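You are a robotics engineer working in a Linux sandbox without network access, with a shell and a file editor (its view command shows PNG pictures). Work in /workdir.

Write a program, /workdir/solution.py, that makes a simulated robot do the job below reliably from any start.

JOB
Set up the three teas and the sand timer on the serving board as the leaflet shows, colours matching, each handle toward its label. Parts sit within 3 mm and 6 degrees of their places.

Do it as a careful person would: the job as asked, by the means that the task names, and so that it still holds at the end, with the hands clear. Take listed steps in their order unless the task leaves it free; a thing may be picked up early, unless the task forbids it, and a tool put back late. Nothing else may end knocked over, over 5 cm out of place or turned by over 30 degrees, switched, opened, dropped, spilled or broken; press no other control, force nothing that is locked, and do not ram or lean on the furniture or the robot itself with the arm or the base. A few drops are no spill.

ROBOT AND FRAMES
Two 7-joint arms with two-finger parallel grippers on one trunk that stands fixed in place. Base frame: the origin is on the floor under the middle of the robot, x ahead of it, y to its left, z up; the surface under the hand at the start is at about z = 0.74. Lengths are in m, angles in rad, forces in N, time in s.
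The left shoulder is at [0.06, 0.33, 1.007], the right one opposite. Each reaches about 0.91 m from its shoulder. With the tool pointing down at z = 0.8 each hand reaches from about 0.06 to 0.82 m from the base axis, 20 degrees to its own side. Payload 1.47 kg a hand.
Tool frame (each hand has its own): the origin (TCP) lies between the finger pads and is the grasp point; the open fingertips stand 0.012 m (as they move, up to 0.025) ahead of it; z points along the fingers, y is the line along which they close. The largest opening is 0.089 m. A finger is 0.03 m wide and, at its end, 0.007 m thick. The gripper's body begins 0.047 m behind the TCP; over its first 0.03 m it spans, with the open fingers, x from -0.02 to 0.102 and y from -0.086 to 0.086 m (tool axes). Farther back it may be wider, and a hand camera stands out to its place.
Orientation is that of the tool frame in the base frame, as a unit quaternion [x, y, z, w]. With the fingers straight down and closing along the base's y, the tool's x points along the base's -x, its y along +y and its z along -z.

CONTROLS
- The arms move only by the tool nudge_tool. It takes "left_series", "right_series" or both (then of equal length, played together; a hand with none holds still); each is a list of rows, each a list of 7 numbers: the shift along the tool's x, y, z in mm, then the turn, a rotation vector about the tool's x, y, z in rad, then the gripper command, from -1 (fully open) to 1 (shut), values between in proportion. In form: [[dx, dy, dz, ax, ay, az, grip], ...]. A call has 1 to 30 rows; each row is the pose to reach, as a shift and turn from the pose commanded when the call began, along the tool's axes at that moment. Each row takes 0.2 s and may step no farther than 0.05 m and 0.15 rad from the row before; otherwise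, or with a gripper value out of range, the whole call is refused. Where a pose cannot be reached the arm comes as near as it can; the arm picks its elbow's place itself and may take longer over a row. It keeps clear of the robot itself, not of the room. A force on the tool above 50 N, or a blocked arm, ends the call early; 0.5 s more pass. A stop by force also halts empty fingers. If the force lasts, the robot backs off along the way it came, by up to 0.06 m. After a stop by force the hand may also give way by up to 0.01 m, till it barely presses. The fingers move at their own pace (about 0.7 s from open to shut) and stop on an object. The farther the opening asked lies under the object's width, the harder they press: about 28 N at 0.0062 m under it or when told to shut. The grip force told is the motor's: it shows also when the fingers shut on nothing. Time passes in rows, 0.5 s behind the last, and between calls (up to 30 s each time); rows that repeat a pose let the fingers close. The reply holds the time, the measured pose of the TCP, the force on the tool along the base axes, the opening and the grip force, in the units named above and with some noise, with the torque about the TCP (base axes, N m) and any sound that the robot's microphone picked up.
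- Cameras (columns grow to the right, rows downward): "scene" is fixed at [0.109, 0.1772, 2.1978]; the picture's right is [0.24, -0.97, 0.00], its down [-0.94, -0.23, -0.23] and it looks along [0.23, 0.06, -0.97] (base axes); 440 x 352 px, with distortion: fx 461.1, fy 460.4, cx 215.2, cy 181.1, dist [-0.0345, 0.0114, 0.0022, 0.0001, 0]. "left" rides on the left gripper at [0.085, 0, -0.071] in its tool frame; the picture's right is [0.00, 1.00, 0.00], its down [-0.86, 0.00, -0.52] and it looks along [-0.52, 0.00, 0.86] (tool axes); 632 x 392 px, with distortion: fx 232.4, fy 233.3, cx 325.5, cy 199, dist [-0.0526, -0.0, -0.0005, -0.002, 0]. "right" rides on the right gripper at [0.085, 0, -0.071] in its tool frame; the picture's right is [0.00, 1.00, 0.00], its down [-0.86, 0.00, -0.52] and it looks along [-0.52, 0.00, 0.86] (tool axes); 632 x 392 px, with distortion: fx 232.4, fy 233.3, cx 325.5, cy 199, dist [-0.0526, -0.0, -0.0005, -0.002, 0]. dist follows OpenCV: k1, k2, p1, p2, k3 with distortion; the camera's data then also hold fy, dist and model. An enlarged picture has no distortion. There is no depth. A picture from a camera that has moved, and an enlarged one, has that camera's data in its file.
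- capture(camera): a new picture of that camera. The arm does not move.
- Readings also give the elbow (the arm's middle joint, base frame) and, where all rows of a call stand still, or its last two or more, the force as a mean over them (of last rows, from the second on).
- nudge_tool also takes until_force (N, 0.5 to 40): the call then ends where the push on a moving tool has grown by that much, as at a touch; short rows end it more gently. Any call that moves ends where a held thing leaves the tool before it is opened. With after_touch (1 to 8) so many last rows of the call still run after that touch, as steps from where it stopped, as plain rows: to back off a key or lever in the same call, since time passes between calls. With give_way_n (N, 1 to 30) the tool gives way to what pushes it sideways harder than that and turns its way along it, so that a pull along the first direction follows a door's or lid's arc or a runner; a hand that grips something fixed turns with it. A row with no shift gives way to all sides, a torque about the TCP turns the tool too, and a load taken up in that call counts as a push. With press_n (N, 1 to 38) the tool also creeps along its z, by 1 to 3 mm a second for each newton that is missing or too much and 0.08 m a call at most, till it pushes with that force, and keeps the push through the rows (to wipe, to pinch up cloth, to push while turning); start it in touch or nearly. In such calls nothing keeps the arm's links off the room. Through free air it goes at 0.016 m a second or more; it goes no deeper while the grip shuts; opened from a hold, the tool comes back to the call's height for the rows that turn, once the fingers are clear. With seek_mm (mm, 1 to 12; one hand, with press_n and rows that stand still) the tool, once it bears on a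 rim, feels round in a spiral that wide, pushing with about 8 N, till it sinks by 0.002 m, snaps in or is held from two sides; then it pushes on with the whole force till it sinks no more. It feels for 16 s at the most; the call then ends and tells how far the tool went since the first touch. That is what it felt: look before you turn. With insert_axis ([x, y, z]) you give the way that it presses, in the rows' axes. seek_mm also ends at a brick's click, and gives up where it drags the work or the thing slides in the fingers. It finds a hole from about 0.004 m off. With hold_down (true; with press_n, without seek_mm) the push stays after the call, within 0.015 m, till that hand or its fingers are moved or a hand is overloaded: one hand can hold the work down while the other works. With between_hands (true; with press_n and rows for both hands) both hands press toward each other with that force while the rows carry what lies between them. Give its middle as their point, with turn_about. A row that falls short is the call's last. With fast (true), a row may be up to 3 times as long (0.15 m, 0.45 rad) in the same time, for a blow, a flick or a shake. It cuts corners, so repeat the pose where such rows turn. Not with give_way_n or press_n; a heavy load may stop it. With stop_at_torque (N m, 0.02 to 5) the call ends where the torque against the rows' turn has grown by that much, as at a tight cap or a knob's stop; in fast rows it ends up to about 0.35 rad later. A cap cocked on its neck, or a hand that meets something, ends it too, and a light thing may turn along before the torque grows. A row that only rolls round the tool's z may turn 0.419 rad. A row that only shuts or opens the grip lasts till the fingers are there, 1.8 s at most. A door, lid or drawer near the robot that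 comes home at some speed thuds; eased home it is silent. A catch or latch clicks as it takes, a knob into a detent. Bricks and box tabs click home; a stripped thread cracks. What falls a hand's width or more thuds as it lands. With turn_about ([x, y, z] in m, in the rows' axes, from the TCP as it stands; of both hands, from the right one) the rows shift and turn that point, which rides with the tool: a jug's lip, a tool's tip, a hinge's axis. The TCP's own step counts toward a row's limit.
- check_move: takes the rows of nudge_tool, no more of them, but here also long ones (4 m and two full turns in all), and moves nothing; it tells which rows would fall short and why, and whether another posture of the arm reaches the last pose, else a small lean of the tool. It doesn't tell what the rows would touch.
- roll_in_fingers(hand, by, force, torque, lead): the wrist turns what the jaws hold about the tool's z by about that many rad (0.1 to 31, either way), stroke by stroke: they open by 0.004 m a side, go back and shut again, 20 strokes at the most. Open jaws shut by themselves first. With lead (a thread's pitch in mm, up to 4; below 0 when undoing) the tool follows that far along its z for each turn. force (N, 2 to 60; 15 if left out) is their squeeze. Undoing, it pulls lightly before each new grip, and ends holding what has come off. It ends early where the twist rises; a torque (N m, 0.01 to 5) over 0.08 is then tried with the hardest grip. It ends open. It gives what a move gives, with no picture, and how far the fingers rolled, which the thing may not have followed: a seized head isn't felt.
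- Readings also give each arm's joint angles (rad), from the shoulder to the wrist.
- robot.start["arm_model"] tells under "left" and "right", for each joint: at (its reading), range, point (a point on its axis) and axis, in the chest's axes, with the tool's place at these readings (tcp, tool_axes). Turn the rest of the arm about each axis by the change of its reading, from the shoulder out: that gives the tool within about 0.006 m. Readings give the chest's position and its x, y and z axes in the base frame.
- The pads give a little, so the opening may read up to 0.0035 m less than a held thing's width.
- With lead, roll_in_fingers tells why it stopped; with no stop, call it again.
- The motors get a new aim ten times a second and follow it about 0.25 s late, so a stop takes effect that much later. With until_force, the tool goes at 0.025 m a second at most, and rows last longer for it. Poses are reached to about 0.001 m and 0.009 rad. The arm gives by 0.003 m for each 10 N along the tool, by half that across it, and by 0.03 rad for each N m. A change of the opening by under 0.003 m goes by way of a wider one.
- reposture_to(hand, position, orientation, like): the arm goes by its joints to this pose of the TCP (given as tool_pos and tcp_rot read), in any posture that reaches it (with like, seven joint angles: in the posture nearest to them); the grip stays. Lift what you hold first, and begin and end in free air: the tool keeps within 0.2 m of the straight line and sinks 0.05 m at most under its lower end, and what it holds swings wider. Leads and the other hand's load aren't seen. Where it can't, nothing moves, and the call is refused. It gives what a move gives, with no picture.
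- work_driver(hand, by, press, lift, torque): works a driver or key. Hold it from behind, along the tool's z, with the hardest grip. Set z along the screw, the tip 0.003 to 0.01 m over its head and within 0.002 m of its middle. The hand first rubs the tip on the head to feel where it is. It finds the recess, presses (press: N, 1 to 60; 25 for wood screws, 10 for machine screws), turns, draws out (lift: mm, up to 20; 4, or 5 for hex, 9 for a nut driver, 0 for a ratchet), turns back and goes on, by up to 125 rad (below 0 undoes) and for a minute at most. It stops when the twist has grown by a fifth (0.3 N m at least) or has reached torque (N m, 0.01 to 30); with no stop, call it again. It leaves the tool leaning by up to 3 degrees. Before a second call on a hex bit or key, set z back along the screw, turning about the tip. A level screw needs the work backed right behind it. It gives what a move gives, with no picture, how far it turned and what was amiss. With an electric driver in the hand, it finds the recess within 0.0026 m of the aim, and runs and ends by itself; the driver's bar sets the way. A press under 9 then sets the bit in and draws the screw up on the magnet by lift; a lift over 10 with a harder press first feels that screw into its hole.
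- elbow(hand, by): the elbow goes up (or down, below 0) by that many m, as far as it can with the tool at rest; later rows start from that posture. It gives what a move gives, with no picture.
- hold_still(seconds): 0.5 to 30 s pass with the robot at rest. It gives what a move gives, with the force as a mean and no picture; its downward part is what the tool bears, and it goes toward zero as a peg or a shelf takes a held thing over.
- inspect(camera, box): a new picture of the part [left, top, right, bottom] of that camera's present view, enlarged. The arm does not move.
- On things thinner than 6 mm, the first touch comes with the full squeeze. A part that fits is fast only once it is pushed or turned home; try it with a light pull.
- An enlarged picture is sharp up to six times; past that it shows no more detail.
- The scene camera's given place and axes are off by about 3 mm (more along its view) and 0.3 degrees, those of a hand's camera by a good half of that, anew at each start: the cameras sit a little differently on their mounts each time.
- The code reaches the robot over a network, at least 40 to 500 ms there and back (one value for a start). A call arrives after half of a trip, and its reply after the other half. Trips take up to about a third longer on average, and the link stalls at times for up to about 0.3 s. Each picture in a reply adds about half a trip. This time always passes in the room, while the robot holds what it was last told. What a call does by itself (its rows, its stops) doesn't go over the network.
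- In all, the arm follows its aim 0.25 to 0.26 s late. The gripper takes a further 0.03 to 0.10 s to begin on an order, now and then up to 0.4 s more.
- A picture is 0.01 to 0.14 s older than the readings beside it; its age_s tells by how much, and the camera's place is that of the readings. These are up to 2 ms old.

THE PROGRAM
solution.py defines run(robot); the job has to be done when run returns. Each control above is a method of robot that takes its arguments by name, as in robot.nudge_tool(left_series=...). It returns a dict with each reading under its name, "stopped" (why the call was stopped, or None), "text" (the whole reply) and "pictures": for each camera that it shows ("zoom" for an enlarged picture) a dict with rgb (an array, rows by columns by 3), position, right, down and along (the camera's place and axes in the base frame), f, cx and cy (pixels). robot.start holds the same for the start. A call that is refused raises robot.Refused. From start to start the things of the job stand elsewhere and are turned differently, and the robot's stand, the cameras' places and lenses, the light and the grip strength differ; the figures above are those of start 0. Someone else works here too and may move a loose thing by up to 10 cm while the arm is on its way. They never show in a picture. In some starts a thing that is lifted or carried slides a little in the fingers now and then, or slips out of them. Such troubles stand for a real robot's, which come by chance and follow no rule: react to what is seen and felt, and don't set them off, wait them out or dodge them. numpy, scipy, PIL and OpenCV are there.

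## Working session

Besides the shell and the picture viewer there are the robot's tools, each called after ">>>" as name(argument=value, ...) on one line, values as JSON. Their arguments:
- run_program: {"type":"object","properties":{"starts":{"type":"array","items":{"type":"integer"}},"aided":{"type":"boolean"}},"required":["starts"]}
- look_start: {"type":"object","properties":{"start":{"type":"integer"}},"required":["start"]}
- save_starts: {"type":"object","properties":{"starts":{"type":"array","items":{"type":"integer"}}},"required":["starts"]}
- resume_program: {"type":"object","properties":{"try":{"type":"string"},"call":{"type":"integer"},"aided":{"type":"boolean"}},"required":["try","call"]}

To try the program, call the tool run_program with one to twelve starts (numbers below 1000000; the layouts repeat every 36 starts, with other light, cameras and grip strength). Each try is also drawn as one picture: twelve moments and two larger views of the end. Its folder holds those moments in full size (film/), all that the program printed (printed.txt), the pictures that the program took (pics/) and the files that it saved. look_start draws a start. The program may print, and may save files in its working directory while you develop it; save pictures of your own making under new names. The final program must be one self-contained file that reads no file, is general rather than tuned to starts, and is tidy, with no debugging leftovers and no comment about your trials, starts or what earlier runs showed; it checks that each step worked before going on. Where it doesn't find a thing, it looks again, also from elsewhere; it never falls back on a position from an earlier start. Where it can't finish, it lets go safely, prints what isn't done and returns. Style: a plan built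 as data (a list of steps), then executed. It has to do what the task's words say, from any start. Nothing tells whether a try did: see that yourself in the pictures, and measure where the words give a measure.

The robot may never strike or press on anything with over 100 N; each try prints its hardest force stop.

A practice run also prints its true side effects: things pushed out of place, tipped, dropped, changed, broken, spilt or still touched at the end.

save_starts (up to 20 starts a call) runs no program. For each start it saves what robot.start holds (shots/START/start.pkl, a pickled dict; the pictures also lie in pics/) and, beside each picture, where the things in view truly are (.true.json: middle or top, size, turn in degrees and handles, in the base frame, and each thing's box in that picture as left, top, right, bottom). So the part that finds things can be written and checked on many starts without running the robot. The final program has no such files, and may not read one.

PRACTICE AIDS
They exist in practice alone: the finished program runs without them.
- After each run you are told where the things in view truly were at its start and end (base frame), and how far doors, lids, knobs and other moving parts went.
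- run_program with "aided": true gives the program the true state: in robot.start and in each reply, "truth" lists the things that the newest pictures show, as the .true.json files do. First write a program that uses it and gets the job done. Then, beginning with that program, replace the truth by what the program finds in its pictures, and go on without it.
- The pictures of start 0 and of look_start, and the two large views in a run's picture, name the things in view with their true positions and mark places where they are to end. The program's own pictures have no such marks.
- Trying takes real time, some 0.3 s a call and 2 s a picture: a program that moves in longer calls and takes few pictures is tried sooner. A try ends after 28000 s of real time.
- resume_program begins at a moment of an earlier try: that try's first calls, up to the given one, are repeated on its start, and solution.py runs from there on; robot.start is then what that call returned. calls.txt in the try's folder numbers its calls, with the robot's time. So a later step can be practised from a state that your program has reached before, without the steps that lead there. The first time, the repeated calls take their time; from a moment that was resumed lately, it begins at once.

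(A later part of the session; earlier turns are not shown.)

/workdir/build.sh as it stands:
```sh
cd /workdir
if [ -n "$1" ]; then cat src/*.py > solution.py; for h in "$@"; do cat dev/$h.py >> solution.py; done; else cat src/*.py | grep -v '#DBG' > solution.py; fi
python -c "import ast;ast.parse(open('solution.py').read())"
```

```bash
cd /workdir; sh build.sh; awk 'length>120' solution.py; python /tmp/unused.py; sed -n 1,650p solution.py
```

```text
['run', '__len__']
edges {'eye'}
hides {'eye'}
undefined top self
"""Sets up three teas and a sand timer on the serving board, in the leaflet's order.

The hand cameras find every thing by fitting its outline to the edges in their pictures. Each step
of the plan takes one part, measures how it hangs in the fingers, sets it on its seat by touch and
looks whether it sits right. Lengths are in metres, except in the tables marked as millimetres.
"""
import contextlib
import copy
import functools
import itertools
from collections import Counter
from dataclasses import dataclass, replace

import cv2
import numpy as np
from scipy.interpolate import CubicSpline
from scipy.ndimage import maximum_filter
from scipy.optimize import least_squares, linear_sum_assignment
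from scipy.spatial.transform import Rotation

MM = 1e-3
DEG = np.pi / 180
EX, EY, EZ = np.eye(3)
AZIMUTHS = np.arange(0, 360, 10) * DEG
TABLE_Z = 0.74


# ---------------------------------------------------------------- frames

def frame(position=(0, 0, 0), turn=(0, 0, 0)):
    """A 4 x 4 pose from a position and a rotation vector."""
    pose = np.eye(4)
    pose[:3, :3] = Rotation.from_rotvec(turn).as_matrix()
    pose[:3, 3] = position
    return pose


def upright(position, yaw=0.0):
    return frame(position, EZ * yaw)


def apply(pose, points):
    return np.asarray(points) @ pose[:3, :3].T + pose[:3, 3]


def inverse(pose):
    return np.linalg.inv(pose)


def shifted(pose, shift):
    return frame(shift) @ pose


def displaced(pose, twist, pivot):
    """The pose shifted by twist[:3] and turned by twist[3:] about a pivot."""
    return frame(pivot + twist[:3], twist[3:]) @ shifted(pose, -pivot)


def turn_of(pose):
    return Rotation.from_matrix(pose[:3, :3]).as_rotvec()


def yaw_of(pose):
    return np.arctan2(pose[1, 0] - pose[0, 1], pose[0, 0] + pose[1, 1])


def lean_of(pose):
    return np.arccos(np.clip(pose[2, 2], -1, 1))


def wrap(angle):
    return (angle + np.pi) % (2 * np.pi) - np.pi


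def norm(vectors):
    return np.linalg.norm(vectors, axis=-1)


def unit(vectors):
    return vectors / np.maximum(norm(vectors), 1e-12)[..., None]


def slide(direction, extent):
    """A freedom of a fit: a shift of up to that extent along a direction."""
    return np.r_[direction, 0, 0, 0] * extent


def swivel(axis, extent):
    """A freedom of a fit: a turn of up to that angle about an axis."""
    return np.r_[0, 0, 0, axis] * extent


def on_plane(extent):
    return [slide(EX, extent), slide(EY, extent)]


# ---------------------------------------------------------------- shapes

def circle(radius, height, count=48, centre=(0, 0)):
    """Points on a level circle and their tangents, as rows of six numbers."""
    angle = np.arange(count) * 2 * np.pi / count
    cos, sin, zero = np.cos(angle), np.sin(angle), np.zeros(count)
    return np.c_[centre[0] + radius * cos, centre[1] + radius * sin, height + zero, -sin, cos, zero]


def polyline(corners, spacing):
    """Points along straight pieces and their tangents, as rows of six numbers."""
    rows = []
    for start, end in itertools.pairwise(np.asarray(corners, float)):
        count = max(1, round(norm(end - start) / spacing))
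        share = (np.arange(count)[:, None] + 0.5) / count
        rows.append(np.c_[start + share * (end - start), np.tile(unit(end - start), (count, 1))])
    return np.vstack(rows)


class RoundShape:
    """A turned part with its foot at the origin; all arguments are (radius, height) in mm.

    hull is its profile, rims are the circles that show as edges, bands those that show only from
    near, flanks the cones whose silhouette shows, and handle is the middle line of a tube on the side of -y.
    """
    TUBE = 2.9 * MM

    def __init__(self, hull, rims, bands=(), flanks=(), handle=()):
        self.hull = np.array(hull) * MM
        self.radius, self.height = self.hull.max(axis=0)
        self.rims = np.vstack([circle(r * MM, z * MM, 48 if r > 10 else 20) for r, z in rims])
        self.bands = [circle(r * MM, z * MM) for r, z in bands]
        self.flanks = np.array(flanks) * MM
        profile = polyline([(0, 0, 0), *[(r, 0, z) for r, z in self.hull], (0, 0, self.height)], 1.4 * MM)
        self.skin = np.vstack([circle(r, z, int(r / (0.22 * MM)) + 1)[:, :3] for r, _, z in profile[:, :3]])
        if handle:
            curve = CubicSpline(np.linspace(0, 1, len(handle)), [(0, -r * MM, z * MM) for r, z in handle])
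            self.handle = polyline(curve(np.linspace(0, 1, 61)), 1)
            tube = [self.handle[:, :3] + np.array(side) * self.TUBE for side in itertools.product((-1, 0, 1), repeat=3)]
            self.skin = np.vstack([self.skin, *tube])

    def edges(self, eye):
        edge_on = abs(unit(eye - EZ * self.height / 2)[2]) < 0.4
        rows = [self.rims[::3 if edge_on else 1], *(self.bands if norm(eye) < 0.26 else [])]
        for (r0, z0), (r1, z1) in self.flanks:
            cos = (r0 + (r1 - r0) / (z1 - z0) * (eye[2] - z0)) / max(norm(eye[:2]), 1e-6)
            if abs(cos) < 0.95:
                for angle in np.arctan2(eye[1], eye[0]) + np.array([-1, 1]) * np.arccos(cos):
                    out = np.array([np.cos(angle), np.sin(angle), 0])
                    rows.append(polyline([out * r0 + EZ * z0, out * r1 + EZ * z1], 4 * MM))
        return np.vstack(rows)

    def handle_edges(self, eye):
        middle, tangents = self.handle[:, :3], self.handle[:, 3:]
        across = unit(np.cross(tangents, eye - middle))
        rows = np.vstack([np.c_[middle + side * self.TUBE * across, tangents] for side in (-1, 1)])
        apart = norm(np.cross(unit(rows[:, :3] - eye)[:, None], middle - eye)).min(axis=1)
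        return rows[apart > 0.93 * self.TUBE]

    def hides(self, points, eye):
        """Which points (in the part's frame) the part covers from that eye."""
        ray = unit(eye - points)
        nearest = ((EZ * self.height / 2 - points) * ray).sum(axis=1)
        along = np.maximum(nearest - 0.06, 0)[:, None] + np.arange(1, 120, 1.5) * MM
        probe = points[:, None] + ray[:, None] * along[..., None]
        wall = np.interp(probe[..., 2], self.hull[:, 1], self.hull[:, 0], left=0)
        return ((norm(probe[..., :2]) < wall - 0.5 * MM) & (probe[..., 2] < self.height - 1.5 * MM)).any(axis=1)


class FlatShape:
    """A thing whose edges are the same from every side; skin holds points all over its upper face."""
    height = 0.0

    def __init__(self, skin, *rows):
        self.skin, self.rows = skin, np.vstack(rows)

    def edges(self, eye):
        return self.rows

    def hides(self, points, eye):
        return np.zeros(len(points), bool)


def grid(low, high, spacing):
    """Points that fill a box, no farther apart than the spacing."""
    counts = np.ceil(np.subtract(high, low) / spacing).astype(int) + 1
    steps = [np.linspace(*limits) for limits in zip(low, high, counts)]
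    return np.stack(np.meshgrid(*steps, indexing="ij"), axis=-1).reshape(-1, len(steps))


def rectangle(half_x, half_y, height):
    return [(i * half_x, j * half_y, height) for i, j in ((-1, -1), (1, -1), (1, 1), (-1, 1), (-1, -1))]


BOARD_HALF = np.array([180, 70]) * MM
BOARD_FLOOR, BOARD_TOP = 12 * MM, 20 * MM
TEA_RINGS = np.array([(-125, 16), (-30, 16), (65, 16)]) * MM
TIMER_RING = np.array([143, 16]) * MM
LABEL_Y = -52 * MM
LEAFLET_HALF, LEAFLET_DEPTH, LEAFLET_HEIGHT = 210 * MM, 151 * MM, 267 * MM


def on_leaflet(x, up):
    """A point on the leaflet's face, which leans back from the origin; up runs from 0 to 1."""
    return x, up * LEAFLET_DEPTH, np.interp(up, [0, 1], [3 * MM, LEAFLET_HEIGHT])


TIMER_PROFILE = dict(hull=[(16, 0), (16, 6), (11, 6.1), (11, 69.9), (16, 70), (16, 76)],
                     rims=[(15.9, 75.55), (15.9, 70.25), (15.9, 6.1), (15.9, 1)])
LID_HULL = [(21, 0), (21, 6.9), (27, 7), (27, 10.4), (7, 13), (7, 27)]
LYING_LEAN = {"glass": 87.6 * DEG, "strainer": 78.5 * DEG, "timer": 90 * DEG, "lid": 141 * DEG}
LYING_SHAPES = {"timer": RoundShape(**TIMER_PROFILE, flanks=[((r, 8), (r, 68)) for r in (10.6, 11, 13, 13.4)]),
                "lid": RoundShape(LID_HULL, rims=[(26.75, 10.4), (26.75, 7.4), (20.9, 0.3)])}
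SHAPES = {
    "holder": RoundShape(
        hull=[(30, 0), (30, 3), (23, 9), (23, 12), (29, 16), (29, 62), (29.8, 64)],
        rims=[(29.8, 62.4), (28.6, 62.4), (30, 1)], flanks=[((29, 18), (29, 60))],
        bands=[(28.85, 56.2), (29.05, 55), (28.9, 23.85), (29.1, 22.6), (28.85, 16.45)],
        handle=[(29.8, 53.2), (41.4, 59.3), (47.5, 59.6), (55.7, 53.8), (56.4, 43.3), (54.3, 34.9), (42.7, 25.7),
                (29.7, 25.5)]),
    "glass": RoundShape(
        hull=[(24, 0), (25, 2), (29, 98)],
        rims=[(29.1, 98.3), (26.6, 98.3), (25.1, 2.4)], flanks=[((25.3, 8), (28.6, 90))]),
    "strainer": RoundShape(
        hull=[(20.5, 0), (25, 46), (30, 46.5), (30, 48.5), (26, 48.6), (26, 59)],
        rims=[(25.95, 58.4), (22.15, 58.4), (29.75, 47.5), (20.45, 1.6)], flanks=[((20.8, 3), (25, 44))]),
    "lid": RoundShape(
        hull=LID_HULL, rims=[(26.75, 10.4), (26.75, 7.6), (6.9, 26.8)], flanks=[((7, 15), (7, 25))]),
    "timer": RoundShape(**TIMER_PROFILE),
    "board": FlatShape(
        grid((*-BOARD_HALF, BOARD_TOP), (*BOARD_HALF, BOARD_TOP), 1.4 * MM),
        polyline(rectangle(*BOARD_HALF, BOARD_TOP), 8 * MM),
        *[circle(r * MM, z * MM, centre=ring) for ring in TEA_RINGS for r, z in ((34.6, 18.1), (31, 16.6))],
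        *[circle(r * MM, z * MM, 32, TIMER_RING) for r, z in ((20.4, 20.2), (16.8, 18.7))]),
    "leaflet": FlatShape(
        np.column_stack(on_leaflet(*grid((-LEAFLET_HALF, 0), (LEAFLET_HALF, 1.3), (1.4 * MM, 0.009)).T)),
        *[polyline([on_leaflet(-LEAFLET_HALF, up), on_leaflet(LEAFLET_HALF, up)], 16 * MM) for up in (0, 0.46, 0.9, 1)],
        *[polyline([on_leaflet(x * MM, 0), on_leaflet(x * MM, 0.9)], 12 * MM) for x in (-210, -100, 0, 100, 210)]),
}


@dataclass(eq=False)
class Thing:
    """A thing at a pose; askew marks a part that fell onto something, and may rest at any height and tilt."""
    kind: str
    pose: np.ndarray
    colour: str | None = None
    askew: bool = False

    @property
    def shape(self):
        return (LYING_SHAPES if self.kind in LYING_SHAPES and self.lies else SHAPES)[self.kind]

    @property
    def foot(self):
        return self.pose[:3, 3]

    @property
    def top(self):
        return apply(self.pose, EZ * self.shape.height)

    @property
    def middle(self):
        return (self.foot + self.top) / 2

    @property
    def lies(self):
        return self.kind in LYING_LEAN and lean_of(self.pose) > LYING_LEAN[self.kind] / 2

    def points(self, every=1):
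        """Points all over the thing, or only every so many of them."""
        return apply(self.pose, self.shape.skin[::every])

    def leeway(self, extent):
        """The freedoms of a fit: a shift over the table, and a turn or a tilt for the things that can show one."""
        if self.askew:
            tilts = [swivel(axis, extent / 0.04) for axis in self.pose.T[:2, :3]]
            return on_plane(extent) + [slide(EZ, extent)] + tilts
        if self.lies:
            return on_plane(extent) + [swivel(EZ, extent / 0.05)]
        return on_plane(extent) + ([swivel(EZ, extent / 0.23)] if self.kind == "board" else [])

    def at(self, pose):
        return replace(self, pose=pose)

    def hides(self, points, eye):
        local = inverse(self.pose)
        return self.shape.hides(apply(local, points), apply(local, eye))

    def __str__(self):
        return f"{self.colour} {self.kind}" if self.colour else self.kind


def lying(kind, point, heading, lean=None):
    """The pose of a part that lies over a point, or leans that far, with its top toward the heading."""
    part = Thing(kind, upright((0, 0, 0), heading) @ frame(turn=EY * (lean or LYING_LEAN[kind])))
    return shifted(part.pose, point - np.r_[part.middle[:2], part.points()[:, 2].min()])


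def resting(part, height):
    """The pose in which a part comes to rest on a level surface at that height."""
    if part.lies:
        return lying(part.kind, np.r_[part.middle[:2], height], np.arctan2(part.pose[1, 2], part.pose[0, 2]))
    return upright((*part.foot[:2], height), yaw_of(part.pose))


# ---------------------------------------------------------------- the hand

MAX_OPENING = 0.089
CAMERA_AT = np.array([0.085, 0.0, -0.071])
CAMERA_ON_HAND = frame(CAMERA_AT, -31.14 * DEG * EY) @ frame(turn=90 * DEG * EZ)


def fingertip(opening):
    """How far the fingertips stand ahead of the TCP."""
    return np.interp(opening, [0, 0.015, 0.04, 0.06, 0.075, 0.089], [25, 24.6, 23.3, 20.5, 17, 12]) * MM


def hand_boxes(opening):
    """The hand as boxes (low corner, high corner) in the tool frame; the finger plates come first."""
    half, tip = opening / 2 / MM, fingertip(opening) / MM
    elbow = min(half + 51, 86)
    finger = [((-16, half, tip - 41), (16, half + 9, tip)),
              ((-9, half + 9, tip - 41), (9, half + 15, tip - 8)),
              ((-16, half + 2, tip - 56), (16, half + 21, tip - 41)),
              ((-16, half - 8, tip - 72), (16, half + 14, tip - 56)),
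              ((-8, half + 14, tip - 68), (8, half + 38, tip - 53)),
              ((-8, 45, tip - 100), (8, elbow, tip - 67))]
    boxes = [box for low, high in finger
             for box in ((low, high), ((low[0], -high[1], low[2]), (high[0], -low[1], high[2])))]
    boxes += [((-21, -53, -55), (23, 53, -47)), ((-21, -53, -150), (35, 53, -55)), ((-50, -18, -115), (-21, 18, -72)),
              ((35, -8, -125), (75, 8, -85)), ((68, -16, -104), (112, 16, -60))]
    return np.array(boxes) * MM


# ---------------------------------------------------------------- pictures

def contrast_field(rgb):
    """The structure tensor (xx, xy, yy) of a colour picture, relative to its local brightness."""
    red, green, blue = cv2.split(cv2.GaussianBlur(rgb, (0, 0), 0.7))
    grey = (red + green + blue) / 3
    layers = cv2.merge([grey, 1.2 * (red - green), (red + green) / 2 - blue])
    light = 8 * (cv2.GaussianBlur(grey, (0, 0), 6) + 25)[..., None]
    dx, dy = cv2.Sobel(layers, -1, 1, 0) / light, cv2.Sobel(layers, -1, 0, 1) / light
    return cv2.merge([(dx * dx).sum(axis=2), (dx * dy).sum(axis=2), (dy * dy).sum(axis=2)])


def direction_field(tensor, noise):
    """Edge directions as doubled angles, with a length from 0 (no edge) to 1 (a clear edge)."""
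    xx, xy, yy = cv2.split(tensor)
    return cv2.merge([xx - yy, 2 * xy]) / (xx + yy + np.float32(noise ** 2))[..., None]


def sample(image, pixels, method=cv2.INTER_LINEAR):
    """The picture's values at pixels of shape (rows, columns, 2)."""
    return cv2.remap(np.float32(image), np.float32(pixels), None, method)


def given_pose(picture):
    axes = np.column_stack([picture[name] for name in ("right", "down", "along")])
    return frame(picture["position"], Rotation.from_matrix(axes).as_rotvec())


class Camera:
    """The errors of a hand camera's given poses: bias is fixed in the base frame, mount rides with the hand."""

    def __init__(self):
        self.on_hand, self.bias, self.mount = CAMERA_ON_HAND, np.eye(4), np.eye(4)
        self.rows, self.gaps = [np.eye(3, 6, 3)], [np.zeros((3, 2))]

    def compare(self, given, hand):
        """Learns the bias, and the given pose on the hand, from the tool's pose at the time of a picture."""
        expected = hand @ CAMERA_ON_HAND
        self.rows.append(np.c_[np.eye(3), hand[:3, :3]])
        self.gaps.append(np.c_[(given - expected)[:3, 3], turn_of(given @ inverse(expected))])
        bias, offset = np.split(np.linalg.lstsq(np.vstack(self.rows), np.vstack(self.gaps), rcond=None)[0], 2)
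        self.bias, self.on_hand = frame(*bias.T), displaced(CAMERA_ON_HAND, offset.T.ravel(), CAMERA_AT)

    def unbiased(self, given):
        pose = np.eye(4)
        pose[:3, :3], pose[:3, 3] = self.bias[:3, :3].T @ given[:3, :3], (given - self.bias)[:3, 3]
        return pose


class View:
    """A hand camera's picture, taken with the fingers at some opening."""

    def __init__(self, picture, camera, opening):
        self.given, self.camera, self.opening = given_pose(picture), camera, opening
        self.focus = np.array([picture["f"], picture.get("fy", picture["f"])])
        self.centre = np.array([picture["cx"], picture["cy"]])
        self.distortion = picture.get("dist", (0, 0, 0, 0, 0))
        self.rgb, self.size = picture["rgb"], np.array(picture["rgb"].shape[1::-1])
        self.tensor, self.blurred = contrast_field(self.rgb.astype(np.float32)), {}
        self.noise = max(3 * float(np.percentile(self.strength, 35)), 0.012)
        self.kept = np.ones(self.rgb.shape[:2], bool)

    def directions(self, blur):
        """The blurred edge directions; those of the least and of the latest blur are remembered."""
        blur = round(blur, 1)
        if blur not in self.blurred:
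            self.blurred = dict(sorted(self.blurred.items())[:1])
            self.blurred[blur] = cv2.GaussianBlur(direction_field(self.tensor, self.noise), (0, 0), blur)
        return self.blurred[blur]

    @property
    def strength(self):
        return np.sqrt(self.tensor[..., 0] + self.tensor[..., 2])

    @property
    def pose(self):
        return self.camera.unbiased(self.given) @ self.camera.mount

    @property
    def hand(self):
        return self.camera.unbiased(self.given) @ inverse(self.camera.on_hand)

    @property
    def eye(self):
        return self.pose[:3, 3]

    def project(self, points):
        local = apply(inverse(self.pose), points)
        x, y = np.moveaxis(np.clip(local[..., :2] / np.maximum(local[..., 2:], 1e-3), -2, 2), -1, 0)
        k1, k2, p1, p2, k3 = self.distortion
        if k1:
            r2 = np.minimum(x * x + y * y, 4)
            radial = 1 + r2 * (k1 + r2 * (k2 + r2 * k3))
            x, y = (x * radial + 2 * p1 * x * y + p2 * (r2 + 2 * x * x),
                    y * radial + 2 * p2 * x * y + p1 * (r2 + 2 * y * y))
        return np.stack([x, y], axis=-1) * self.focus + self.centre

    def frames(self, pixels, margin=3):
        return ((pixels > margin) & (pixels < self.size - 1 - margin)).all(axis=-1)

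    def behind_hand(self, points):
        """Which points the fingers or the palm cover."""
        local = inverse(self.hand)
        eye, boxes = apply(local, self.eye), hand_boxes(self.opening)[:-2]
        ray = (apply(local, points) - eye)[:, None] + 1e-9
        low, high = (boxes[:, 0] - MM - eye) / ray, (boxes[:, 1] + MM - eye) / ray
        enter, leave = np.minimum(low, high).max(axis=2), np.maximum(low, high).min(axis=2)
        return ((enter < leave) & (enter < 1) & (leave > 0)).any(axis=1)

    def shows(self, points, things=()):
        """Which points lie in the picture, covered neither by the hand nor by one of the things."""
        seen = self.frames(self.project(points))
        seen[seen] = ~self.behind_hand(points[seen])
        rays = unit(points - self.eye)
        for thing in things:
            near = seen & (norm(np.cross(rays, thing.middle - self.eye)) < 0.06)
            if near.any():
                seen[near] = ~thing.hides(points[near], self.eye)
        return seen

    def colours(self, points, things=()):
        points = points[self.shows(points, things)]
        return sample(self.rgb, self.project(points)[None])[0] if len(points) else np.zeros((0, 3))

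    def wipe(self, things, earlier=None):
        """Wipes out the edges of some things, and those that an earlier picture from the same place had too."""
        old = np.zeros_like(self.strength)
        if earlier:
            corners = [view.project(circle(0.2, TABLE_Z, 4, self.eye)[:, :3]) for view in (earlier, self)]
            clear = earlier.strength * (earlier.strength > earlier.noise)
            old = cv2.warpPerspective(clear, cv2.getPerspectiveTransform(*np.float32(corners)), self.size)
        for thing in things:
            columns, rows = self.project(thing.points()).clip(0, self.size - 1).astype(int).T
            old[rows, columns] = np.inf
        self.keep(maximum_filter(old, 5) <= 0.7 * self.strength)

    def keep(self, pixels):
        self.kept, self.tensor, self.blurred = self.kept & pixels, self.tensor * pixels[..., None], {}

    def without(self, thing):
        """The same view with a strip, some two millimetres wide, wiped out along each of a thing's edges."""
        view, outline, kept = copy.copy(self), Outline(self, thing), np.ones(self.kept.shape, np.uint8)
        for point, pixel, (x, y) in zip(outline.points, outline.pixels, outline.normals):
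            millimetre = MM * self.focus[0] / norm(point - self.eye)
            ends = np.rint(pixel + np.outer((-2, 2), (y, -x)) * millimetre).astype(int)
            cv2.line(kept, *ends, 0, round(2 * millimetre) + 2)
        view.keep(kept > 0)
        return view

    def rectified(self, corner, cell, shape, height):
        """The edge directions laid on a level plane (rows along x, columns along y), and where they are valid."""
        rows, columns = np.indices(shape, dtype=np.float32)
        points = np.dstack([corner[0] + cell * rows, corner[1] + cell * columns, np.full(shape, height)])
        pixels = self.project(points).astype(np.float32)
        valid = self.frames(pixels)
        coarse = self.behind_hand(points[::4, ::4].reshape(-1, 3)).reshape(points[::4, ::4].shape[:2])
        valid &= ~np.kron(maximum_filter(coarse, 3), np.ones((4, 4), bool))[:shape[0], :shape[1]]
        rgb = cv2.remap(np.float32(self.rgb), pixels, None, cv2.INTER_LINEAR, borderMode=cv2.BORDER_REPLICATE)
        return direction_field(contrast_field(rgb), self.noise) * (valid * sample(self.kept, pixels))[..., None], valid


class Outline:
    """The edges that a thing should show in a view, or only some of them, and how they move when the thing does."""

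    def __init__(self, view, thing, others=(), edges=None):
        eye = apply(inverse(thing.pose), view.eye)
        rows = (edges or thing.shape.edges)(eye)
        rows = rows[~thing.shape.hides(rows[:, :3], eye)]
        points, tangents = apply(thing.pose, rows[:, :3]), rows[:, 3:] @ thing.pose[:3, :3].T
        seen = view.shows(points, others)
        self.view, self.points, self.share = view, points[seen], seen.mean() if len(seen) else 0.0
        self.pixels = view.project(self.points)
        along = unit(view.project(self.points + 1e-4 * tangents[seen]) - self.pixels)
        self.normals = along[:, ::-1] * (-1, 1)
        self.doubled = np.c_[self.normals[:, 0] ** 2 - self.normals[:, 1] ** 2, 2 * self.normals.prod(axis=1)]

    def __len__(self):
        return len(self.points)

    def flow(self, twists, pivot):
        """Pixel shifts, of shape (twists, points, 2), that the twists give."""
        speed = twists[:, None, :3] + np.cross(twists[:, None, 3:], self.points - pivot)
        return (self.view.project(self.points + 0.01 * speed) - self.pixels) / 0.01

    def slopes(self, twists, pivot):
        """Pixel shifts along the normals, of shape (points, twists), that the twists give."""
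        return (self.flow(twists, pivot) * self.normals).sum(axis=2).T

    def support(self, shifts=0.0, blur=0.6):
        """How clearly each point, moved by the shifts, lies on an edge of its own direction."""
        pixels = (self.pixels + shifts).reshape(-1, len(self), 2)
        return (sample(self.view.directions(blur), pixels) * self.doubled).sum(axis=2)

    def offsets(self, reach):
        """The distance in pixels along each normal to the nearest clear edge, NaN where there is none."""
        steps = np.arange(-reach, reach + 0.05, 0.1)
        pixels = self.pixels[:, None] + self.normals[:, None] * steps[:, None]
        xx, xy, yy = np.moveaxis(sample(self.view.tensor, pixels, cv2.INTER_CUBIC), -1, 0)
        nx, ny = self.normals.T[..., None]
        across = xx * nx * nx + 2 * xy * nx * ny + yy * ny * ny
        peak = (across == maximum_filter(across, (1, 7))) & (across > 0.75 * (xx + yy))
        peak &= across > (0.7 * self.view.noise) ** 2
        peak[:, [0, -1]] = False
        best = np.argmax(peak * np.abs(across) ** 0.25 * np.exp(-(steps / reach) ** 2), axis=1)
        return np.where(peak.any(axis=1), steps[best], np.nan)


def outlines(views, thing, others=(), edges=None):
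    found = [Outline(view, thing, others, edges) for view in views]
    return [outline for outline in found if len(outline) >= 10]


def match(views, thing, others=(), edges=None):
    """How well the pictures show the thing at its pose, from 0 to 1."""
    found = outlines(views, thing, others, edges)
    return sum(o.support().sum() for o in found) / (sum(map(len, found)) + 15)


def solve_robustly(rows, offsets, taken):
    """The step that brings model edges onto seen edges, with little weight on strays.

    A spring pulls each freedom back against what was taken of it; it decides where the edges tell little.
    """
    rows, offsets = rows[np.isfinite(offsets)], offsets[np.isfinite(offsets)]
    step, spring = np.zeros(len(taken)), 15 * np.eye(len(taken))
    for scale in (2.0, 1.0, 0.6, 0.5, 0.5):
        weighted = rows.T / (1 + ((offsets - rows @ step) / scale) ** 2)
        step = np.linalg.solve(weighted @ rows + spring, weighted @ offsets - spring @ taken)
    return step


def search(views, thing, freedoms, others=()):
    """The thing moved, within its freedoms, to about where the pictures support it best."""
    twists, scale = np.array(freedoms), 1.0
    trials = np.random.default_rng(0).uniform(-1, 1, (min(25 * 3 ** len(twists), 1500), len(twists)))
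    trials[0] = 0
    while found := outlines(views, thing, others):
        flows = [outline.flow(twists * scale, thing.top) for outline in found]
        spreads = [np.sqrt((flow ** 2).sum(axis=2).mean(axis=1).max()) for flow in flows]
        score = sum(outline.support(np.tensordot(trials, flow, 1), max(0.6, spread / 9)).sum(axis=1)
                    for outline, flow, spread in zip(found, flows, spreads))
        best = trials[np.argmax(score * (1 - 0.03 * norm(trials) ** 2))]
        thing = thing.at(displaced(thing.pose, best @ twists * scale, thing.top))
        if max(spreads) < 2.5:
            break
        scale *= 0.3 if len(twists) < 3 else 0.5
    return thing


def refine(views, thing, freedoms, others=(), edges=None, reaches=(2.5, 1.5, 1.2)):
    """The thing moved, within its freedoms, exactly onto the edges nearby."""
    twists, taken = np.array(freedoms), np.zeros(len(freedoms))
    for reach in reaches:
        found = outlines(views, thing, others, edges)
        if not found:
            break
        rows = np.vstack([o.slopes(twists, thing.top) for o in found])
        offsets = np.concatenate([o.offsets(reach) for o in found])
        step = solve_robustly(rows, offsets, taken)
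        taken += step
        thing = thing.at(displaced(thing.pose, step @ twists, thing.top))
    return thing


def fit(views, thing, freedoms, others=()):
    """The thing fitted to the pictures, and how well they show it there."""
    thing = refine(views, search(views, thing, freedoms, others), freedoms, others)
    return thing, match(views, thing, others)


def refit(view, thing, others):
    """A known thing fitted to a new picture; it leaves the edges next to it only for clearly better ones."""
    near, far = (fit([view], thing, thing.leeway(extent), others) for extent in (MM, 4 * MM))
    return far if far[1] > near[1] + 0.07 or norm(far[0].foot - near[0].foot) < MM else near


def fit_handle(views, thing, others=(), span=np.pi):
    """The holder turned about its axis, by up to span, to where its handle shows, and how well."""
    def turned(angle):
        return thing.at(thing.pose @ upright((0, 0, 0), angle))

    handle = thing.shape.handle_edges
    angles = np.linspace(-span, span, 2 * min(round(span / (0.5 * DEG)), 90) + 1)
    best = turned(max(angles, key=lambda angle: match(views, turned(angle), others, handle)))
    best = refine(views, best, [swivel(thing.pose[:3, 2], 3 * DEG)], others, handle)
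    return best, match(views, best, others, handle)


def fit_load(view, load, behind=None):
    """A held part fitted to a picture; it may have slid along the pads, or turned between them.

    The edges of a thing behind it are no sign of that, and a turn can't be told where the part is seen end on.
    """
    closing = view.hand[:3, 1]
    end_on = abs(unit(view.eye - load.foot) @ load.pose[:3, 2]) > np.cos(13 * DEG)

    def freedoms(along, sinking, pitching):
        return [slide(unit(np.cross(closing, EZ)), along), slide(closing, MM), slide(EZ, sinking),
                swivel(closing, pitching)]

    def fitted(views, guess, searched):
        found = refine(views, search(views, guess, searched), slight, reaches=(4, 3, 2, 1.5, 1.2))
        return found, match(views, found)

    def credit(found, score):
        return score - 0.05 - 0.01 * lean_of(found.pose @ inverse(load.pose)) / DEG

    slight, wide = freedoms(2 * MM, MM, DEG), freedoms(5 * MM, 3 * MM, DEG if end_on else 7 * DEG)
    kept = fitted([view], load, slight[:2])
    if kept[1] > 0.72:
        return kept
    clean = view.without(behind) if behind else view
    guesses = [load.at(shifted(load.pose, -EZ * sunk * MM)) for sunk in range(-4, 33, 4)]
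    slid = max((fitted([clean], guess, wide) for guess in guesses), key=lambda pair: credit(*pair))
    return fitted([view], slid[0], slight[:2]) if credit(*slid) > kept[1] else kept


# ---------------------------------------------------------------- finding things
```

```bash
cd /workdir; cat src/30_finding.py | grep -v '#DBG'
```

```text
# ---------------------------------------------------------------- finding things

TABLE_AREA = np.array([(0.18, -0.66), (1.12, 0.92)])
COLOURS = ("black", "green", "pink")
LANDMARKS = {"holder": [(29.1, 64)], "glass": [(29, 98), (26.6, 98)], "strainer": [(25.8, 59), (22, 59)],
             "lid": [(27, 10), (7, 26)], "timer": [(16, 76)]}
COLOURED_RIM = {"strainer": (24, 59), "lid": (19, 11.5)}
TIMER_SAND, SAND_YELLOWNESS = grid((2, -6, 12), (6, 6, 18), 1) * MM, 1.1
LEAST_MATCH = 0.4


class Chart:
    """The edges of several views laid on level planes over an area, to search for circles and lines."""
    CELL = 2 * MM

    def __init__(self, views, area):
        self.views, self.corner = views, area[0]
        self.shape = tuple(((area[1] - area[0]) / self.CELL).astype(int))
        self.planes = {}

    def plane(self, height):
        if height not in self.planes:
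            total, count = 0, 0
            for view in self.views:
                field, valid = view.rectified(self.corner, self.CELL, self.shape, TABLE_Z + height)
                total, count = total + field, count + valid
            self.planes[height] = total / (count + 0.2).astype(np.float32)[..., None]
        return self.planes[height]

    def votes(self, rows):
        """For each cell, how well the edges (all at one height) show when they are centred on it."""
        half = int(np.abs(rows[:, :2]).max() / self.CELL) + 3
        kernel = np.zeros((2 * half + 1, 2 * half + 1, 2), np.float32)
        cells = np.round(rows[:, :2] / self.CELL).astype(int) + half
        tx, ty = rows[:, 3], rows[:, 4]
        np.add.at(kernel, tuple(cells.T), np.c_[tx * tx - ty * ty, -2 * tx * ty] / len(rows))
        field = self.plane(rows[0, 2])
        return sum(cv2.filter2D(field[..., i], -1, kernel[..., i], borderType=cv2.BORDER_CONSTANT) for i in (0, 1))

    def circle_votes(self, circles):
        return np.mean([self.votes(circle(r * MM, z * MM, 200)) for r, z in circles], axis=0)

    def peaks(self, votes, count, apart=15 * MM):
        """The table points with the most votes, each with its votes."""
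        cells = np.argwhere((votes == maximum_filter(votes, int(2 * apart / self.CELL))) & (votes > 0.1))
        cells = cells[np.argsort(-votes[tuple(cells.T)])[:count]]
        return [(np.r_[self.corner + cell * self.CELL, TABLE_Z], votes[tuple(cell)]) for cell in cells]

    def value(self, votes, points):
        return sample(votes, ((points[..., :2] - self.corner) / self.CELL)[..., ::-1])


def best_views(views, thing, count=3):
    """The views that show most of the thing, from nearest."""
    def worth(view):
        return view.shows(apply(thing.pose, thing.shape.edges(EZ)[::4, :3])).mean() / norm(view.eye - thing.top)

    return sorted(views, key=worth)[-count:]


def find_board(chart):
    """The board, from its row of rings."""
    big, small = chart.circle_votes([(31, 18), (35, 18)]), chart.circle_votes([(16.8, 18), (20.8, 18)])
    rings = np.c_[np.vstack([TEA_RINGS, TIMER_RING]), np.zeros(4)]
    guesses = []
    for point, _ in chart.peaks(big, 5):
        for ring in rings[:3]:
            poses = [upright(point, yaw) @ frame(-ring) for yaw in np.arange(0, 360, 0.5) * DEG]
            places = np.array([apply(pose, rings) for pose in poses])
            votes = chart.value(big, places[:, :3]).sum(axis=1) + chart.value(small, places[:, 3:])[:, 0]
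            guesses.append((votes.max(), Thing("board", poses[np.argmax(votes)])))
    guesses = [board for _, board in sorted(guesses, key=lambda guess: -guess[0])[:4]]
    return best_fit(chart.views, guesses, on_plane(5 * MM) + [swivel(EZ, 2 * DEG)])


def find_leaflet(chart):
    """The leaflet, from the line on which it stands and from the printed frames above that line."""
    lines = []
    for yaw in np.arange(-120, -60, 1.0) * DEG:
        along = upright((0, 0, 0), yaw)[:3, 0] * LEAFLET_HALF
        votes = chart.votes(polyline([-along, along], MM))
        lines += [(score, upright(point, yaw)) for point, score in chart.peaks(votes, 30, apart=5 * MM)]
    distinct = []
    for _, pose in sorted(lines, key=lambda pair: -pair[0]):
        if len(distinct) < 80 and all(norm(apply(other, pose[:3, 3]) / (0.05, 0.006, 1)) > 1 for other in distinct):
            distinct.append(inverse(pose))
    guesses = []
    for pose in map(inverse, distinct):
        shifts = np.arange(-50, 51, 1.5) * MM
        found = outlines(chart.views, Thing("leaflet", pose))
        support = sum(o.support(shifts[:, None, None] * o.flow(slide(pose[:3, 0], 1)[None], EZ), 1.5).sum(axis=1)
                      for o in found)
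        guess = Thing("leaflet", pose @ frame(EX * shifts[np.argmax(support)]))
        guesses.append((np.max(support) / (sum(map(len, found)) + 100), guess))
    guesses = [leaflet for _, leaflet in sorted(guesses, key=lambda pair: -pair[0])[:4]]
    return best_fit(chart.views, guesses, on_plane(10 * MM) + [swivel(EZ, 2 * DEG)])


def best_fit(views, guesses, freedoms):
    fits = [fit(best_views(views, guess, 4), guess, freedoms) for guess in guesses]
    thing, score = max(fits, key=lambda pair: pair[1], default=(None, 0))
    return thing if score > LEAST_MATCH else None


def table_colour(views):
    return np.median(np.vstack([view.rgb[::6, ::6].reshape(-1, 3) for view in views]), axis=0)


def colour_name(rgb, table):
    """Which tea colour some pixels have, under the light that the table's colour tells."""
    if len(rgb) < 5:
        return None
    red, green, _ = np.median(rgb, axis=0) / table
    if red > 1.35 * green and red > 0.35:
        return "pink"
    if green > 1.35 * red and green > 0.15:
        return "green"
    return "black" if green < 0.65 else None


def part_colour(views, part):
    radius, height = COLOURED_RIM[part.kind]
    points = apply(part.pose, circle(radius * MM, height * MM)[:, :3])
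    return colour_name(np.vstack([view.colours(points) for view in views]), table_colour(views))


def label_colours(views, board):
    """The colour of the label in front of each tea ring: the greenest, the reddest and the one between."""
    patch = np.array([(side * x, y, 0) for side in (-1, 1) for x in range(24, 30) for y in range(-5, 6)]) * MM
    redness = []
    for x, _ in TEA_RINGS:
        points = apply(board.pose, patch + (x, LABEL_Y, BOARD_FLOOR))
        red, green, _ = np.median(np.vstack([view.colours(points) for view in views]), axis=0)
        redness.append(red / green)
    return [("green", "black", "pink")[rank] for rank in np.argsort(np.argsort(redness))]


def bulb_yellowness(views, timer):
    """How yellow the bulb at a timer's foot looks beside the brass posts; if it is hidden, the least for sand."""
    rgb = np.zeros((0, 3))
    for view in views:
        x, y, z = unit(apply(inverse(timer.pose), view.eye) - TIMER_SAND.mean(axis=0))
        if -0.5 < z < 0.97:
            rgb = np.vstack([rgb, view.colours(apply(timer.pose @ upright((0, 0, 0), np.arctan2(y, x)), TIMER_SAND))])
    if not len(rgb):
        return SAND_YELLOWNESS
    _, green, blue = (rgb.clip(1) / table_colour(views)).T
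    return np.quantile(green / blue, 0.25)


def right_way_round(views, timer):
    """The timer itself, or the same with its ends swapped, so that the end with the sand is its foot."""
    swapped = timer.at(timer.pose @ frame(EZ * timer.shape.height, EX * np.pi))
    return max(timer, swapped, key=lambda end: bulb_yellowness(views, end))


def oriented(views, part):
    """A holder turned to where its handle shows, a lying timer to where its sand does."""
    if part.kind == "timer" and part.lies:
        return right_way_round(views, part)
    return fit_handle(views, part)[0] if part.kind == "holder" else part


def faintest_landmark(views, part, others):
    return min(match(views, part, others, lambda _: circle(r * MM, z * MM)) for r, z in LANDMARKS[part.kind])


def find_parts(chart, wanted, known):
    """Standing parts for as many of the wanted (kind, colour) pairs as show clear of the known things."""
    wanted, candidates = list(wanted), []
    for kind in dict.fromkeys(kind for kind, _ in wanted):
        for point, _ in chart.peaks(chart.circle_votes(LANDMARKS[kind]), 14):
            guess = Thing(kind, upright(point))
            if not any(overlap(guess, thing) for thing in known):
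                views = best_views(chart.views, guess)
                part, score = fit(views, guess, on_plane(4 * MM), known)
                part.colour = part_colour(views, part) if kind in COLOURED_RIM else None
                if score > LEAST_MATCH and faintest_landmark(views, part, known) > 0.28:
                    candidates.append((score, part))
    found = []
    for _, part in sorted(candidates, key=lambda pair: -pair[0]):
        if (part.kind, part.colour) in wanted and not any(overlap(part, other) for other in found):
            wanted.remove((part.kind, part.colour))
            found.append(oriented(best_views(chart.views, part, 2), part))
    return found


def fallen_votes(chart, kind):
    """The poses, over the origin, in which a fallen part may rest, each with the chart's votes for it."""
    yield frame(EZ * BOARD_FLOOR), chart.circle_votes(np.add(LANDMARKS[kind], (0, BOARD_FLOOR / MM)))
    for floor, heading in itertools.product((0, BOARD_FLOOR), AZIMUTHS if kind in LYING_LEAN else []):
        pose = lying(kind, EZ * floor, heading)
        shape, eye = Thing(kind, pose).shape, apply(inverse(pose), EZ)
        rows = shape.edges(eye)
        rows = rows[~shape.hides(rows[:, :3], eye)]
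        points, tangents = apply(pose, rows[:, :3]), rows[:, 3:] @ pose[:3, :3].T
        points[:, 2] = points[:, 2].mean().round(3)
        yield pose, chart.votes(np.c_[points, tangents])


def fit_fallen(views, guess, known):
    """A fallen part fitted to the pictures from a rough guess, and how well they show it there."""
    return fit(views, search(views, guess, guess.leeway(10 * MM), known), guess.leeway(4 * MM), known)


def find_fallen(chart, kind, colour, known):
    """A part that lies on its side or stands on the board, from views in which all other edges are wiped out."""
    terrain, guesses = Terrain(known), []
    for pose, votes in fallen_votes(chart, kind):
        for point, count in chart.peaks(votes, 3):
            guess = Thing(kind, shifted(pose, point), colour)
            points = guess.points(20)
            guess.askew = terrain.heights[terrain.cells(points)].any()
            if guess.askew or points[:, 2].min() < TABLE_Z + MM:
                guesses.append((count, guess))
    tried, fits = [], []
    for _, guess in sorted(guesses, key=lambda pair: -pair[0]):
        if len(tried) == 20 or sum(norm(guess.middle - other.middle) < 0.04 for other in tried) >= 10:
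            continue
        tried.append(guess)
        views = best_views(chart.views, guess)
        part, score = fit_fallen(views, guess, known)
        if score > 0.3 and (colour is None or part_colour(views, part) == colour):
            fits.append((score - 0.04 * part.askew, oriented(views, part)))
    return max(fits, key=lambda pair: pair[0], default=(0, None))[1]


def find_on_seat(views, place, known):
    """A part that fell into or onto the part below its place; None unless each of its landmarks shows there."""
    views = best_views(views, place)
    part, _ = fit_fallen(views, replace(place, askew=True), known)
    if faintest_landmark(views, part, known) < 0.56:
        return None
    return part if part.top[2] > place.top[2] + 3 * MM else place.at(upright((*part.top[:2], place.foot[2])))


def sighting(view, part, things):
    """Where, in the camera's frame, a picture shows the middle of a part's top; None unless it shows clearly."""
    others = [thing for thing in things if thing is not part]
    if Outline(view, part, others).share > 0.75:
        seen, score = fit([view], part, on_plane(6 * MM) + [slide(unit(part.top - view.eye), 6 * MM)], others)
        if score > 0.55:
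            return apply(inverse(view.pose), seen.top)
    return None


def calibrate(cameras, views, parts, things):
    """Corrects the cameras' mounts and the parts' places so that all sightings of the parts agree."""
    spreads = np.r_[([2 * MM] * 3 + [0.2 * DEG] * 3) * len(cameras), [5 * MM] * 2 * len(parts)]
    starts = [part.pose for part in parts]
    sightings = [(view, part, point) for view in views for part in parts
                 if (point := sighting(view, part, things)) is not None]

    def sighting_misfit(view, part, point):
        gap, distance = apply(inverse(view.pose), part.top) - point, norm(point)
        across = np.cross(gap, unit(point)) / (0.1 * MM + 0.3 * distance / view.focus[0])
        return np.r_[across, gap @ unit(point) / (0.5 * MM * (distance / 0.15) ** 3)]

    def misfit(errors):
        mount_errors, shifts = np.split(errors * spreads, [6 * len(cameras)])
        for camera, error in zip(cameras, mount_errors.reshape(-1, 6)):
            camera.mount = frame(error[:3], error[3:])
        for part, start, shift in zip(parts, starts, shifts.reshape(-1, 2)):
            part.pose = shifted(start, (*shift, 0))
        return np.concatenate([errors / 2] + list(itertools.starmap(sighting_misfit, sightings)))

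    misfit(least_squares(misfit, np.zeros(len(spreads)), loss="soft_l1").x)


def overlap(part, thing):
    """Whether a part standing on the table would be inside another thing."""
    x, y, _ = apply(inverse(thing.pose), part.foot)
    if thing.kind == "board":
        return abs(x) < BOARD_HALF[0] and abs(y) < BOARD_HALF[1]
    if thing.kind == "leaflet":
        return abs(x) < LEAFLET_HALF and 0 < y < 2 * LEAFLET_DEPTH
    return norm((part.foot - thing.foot)[:2]) < 0.8 * (part.shape.radius + thing.shape.radius)
```

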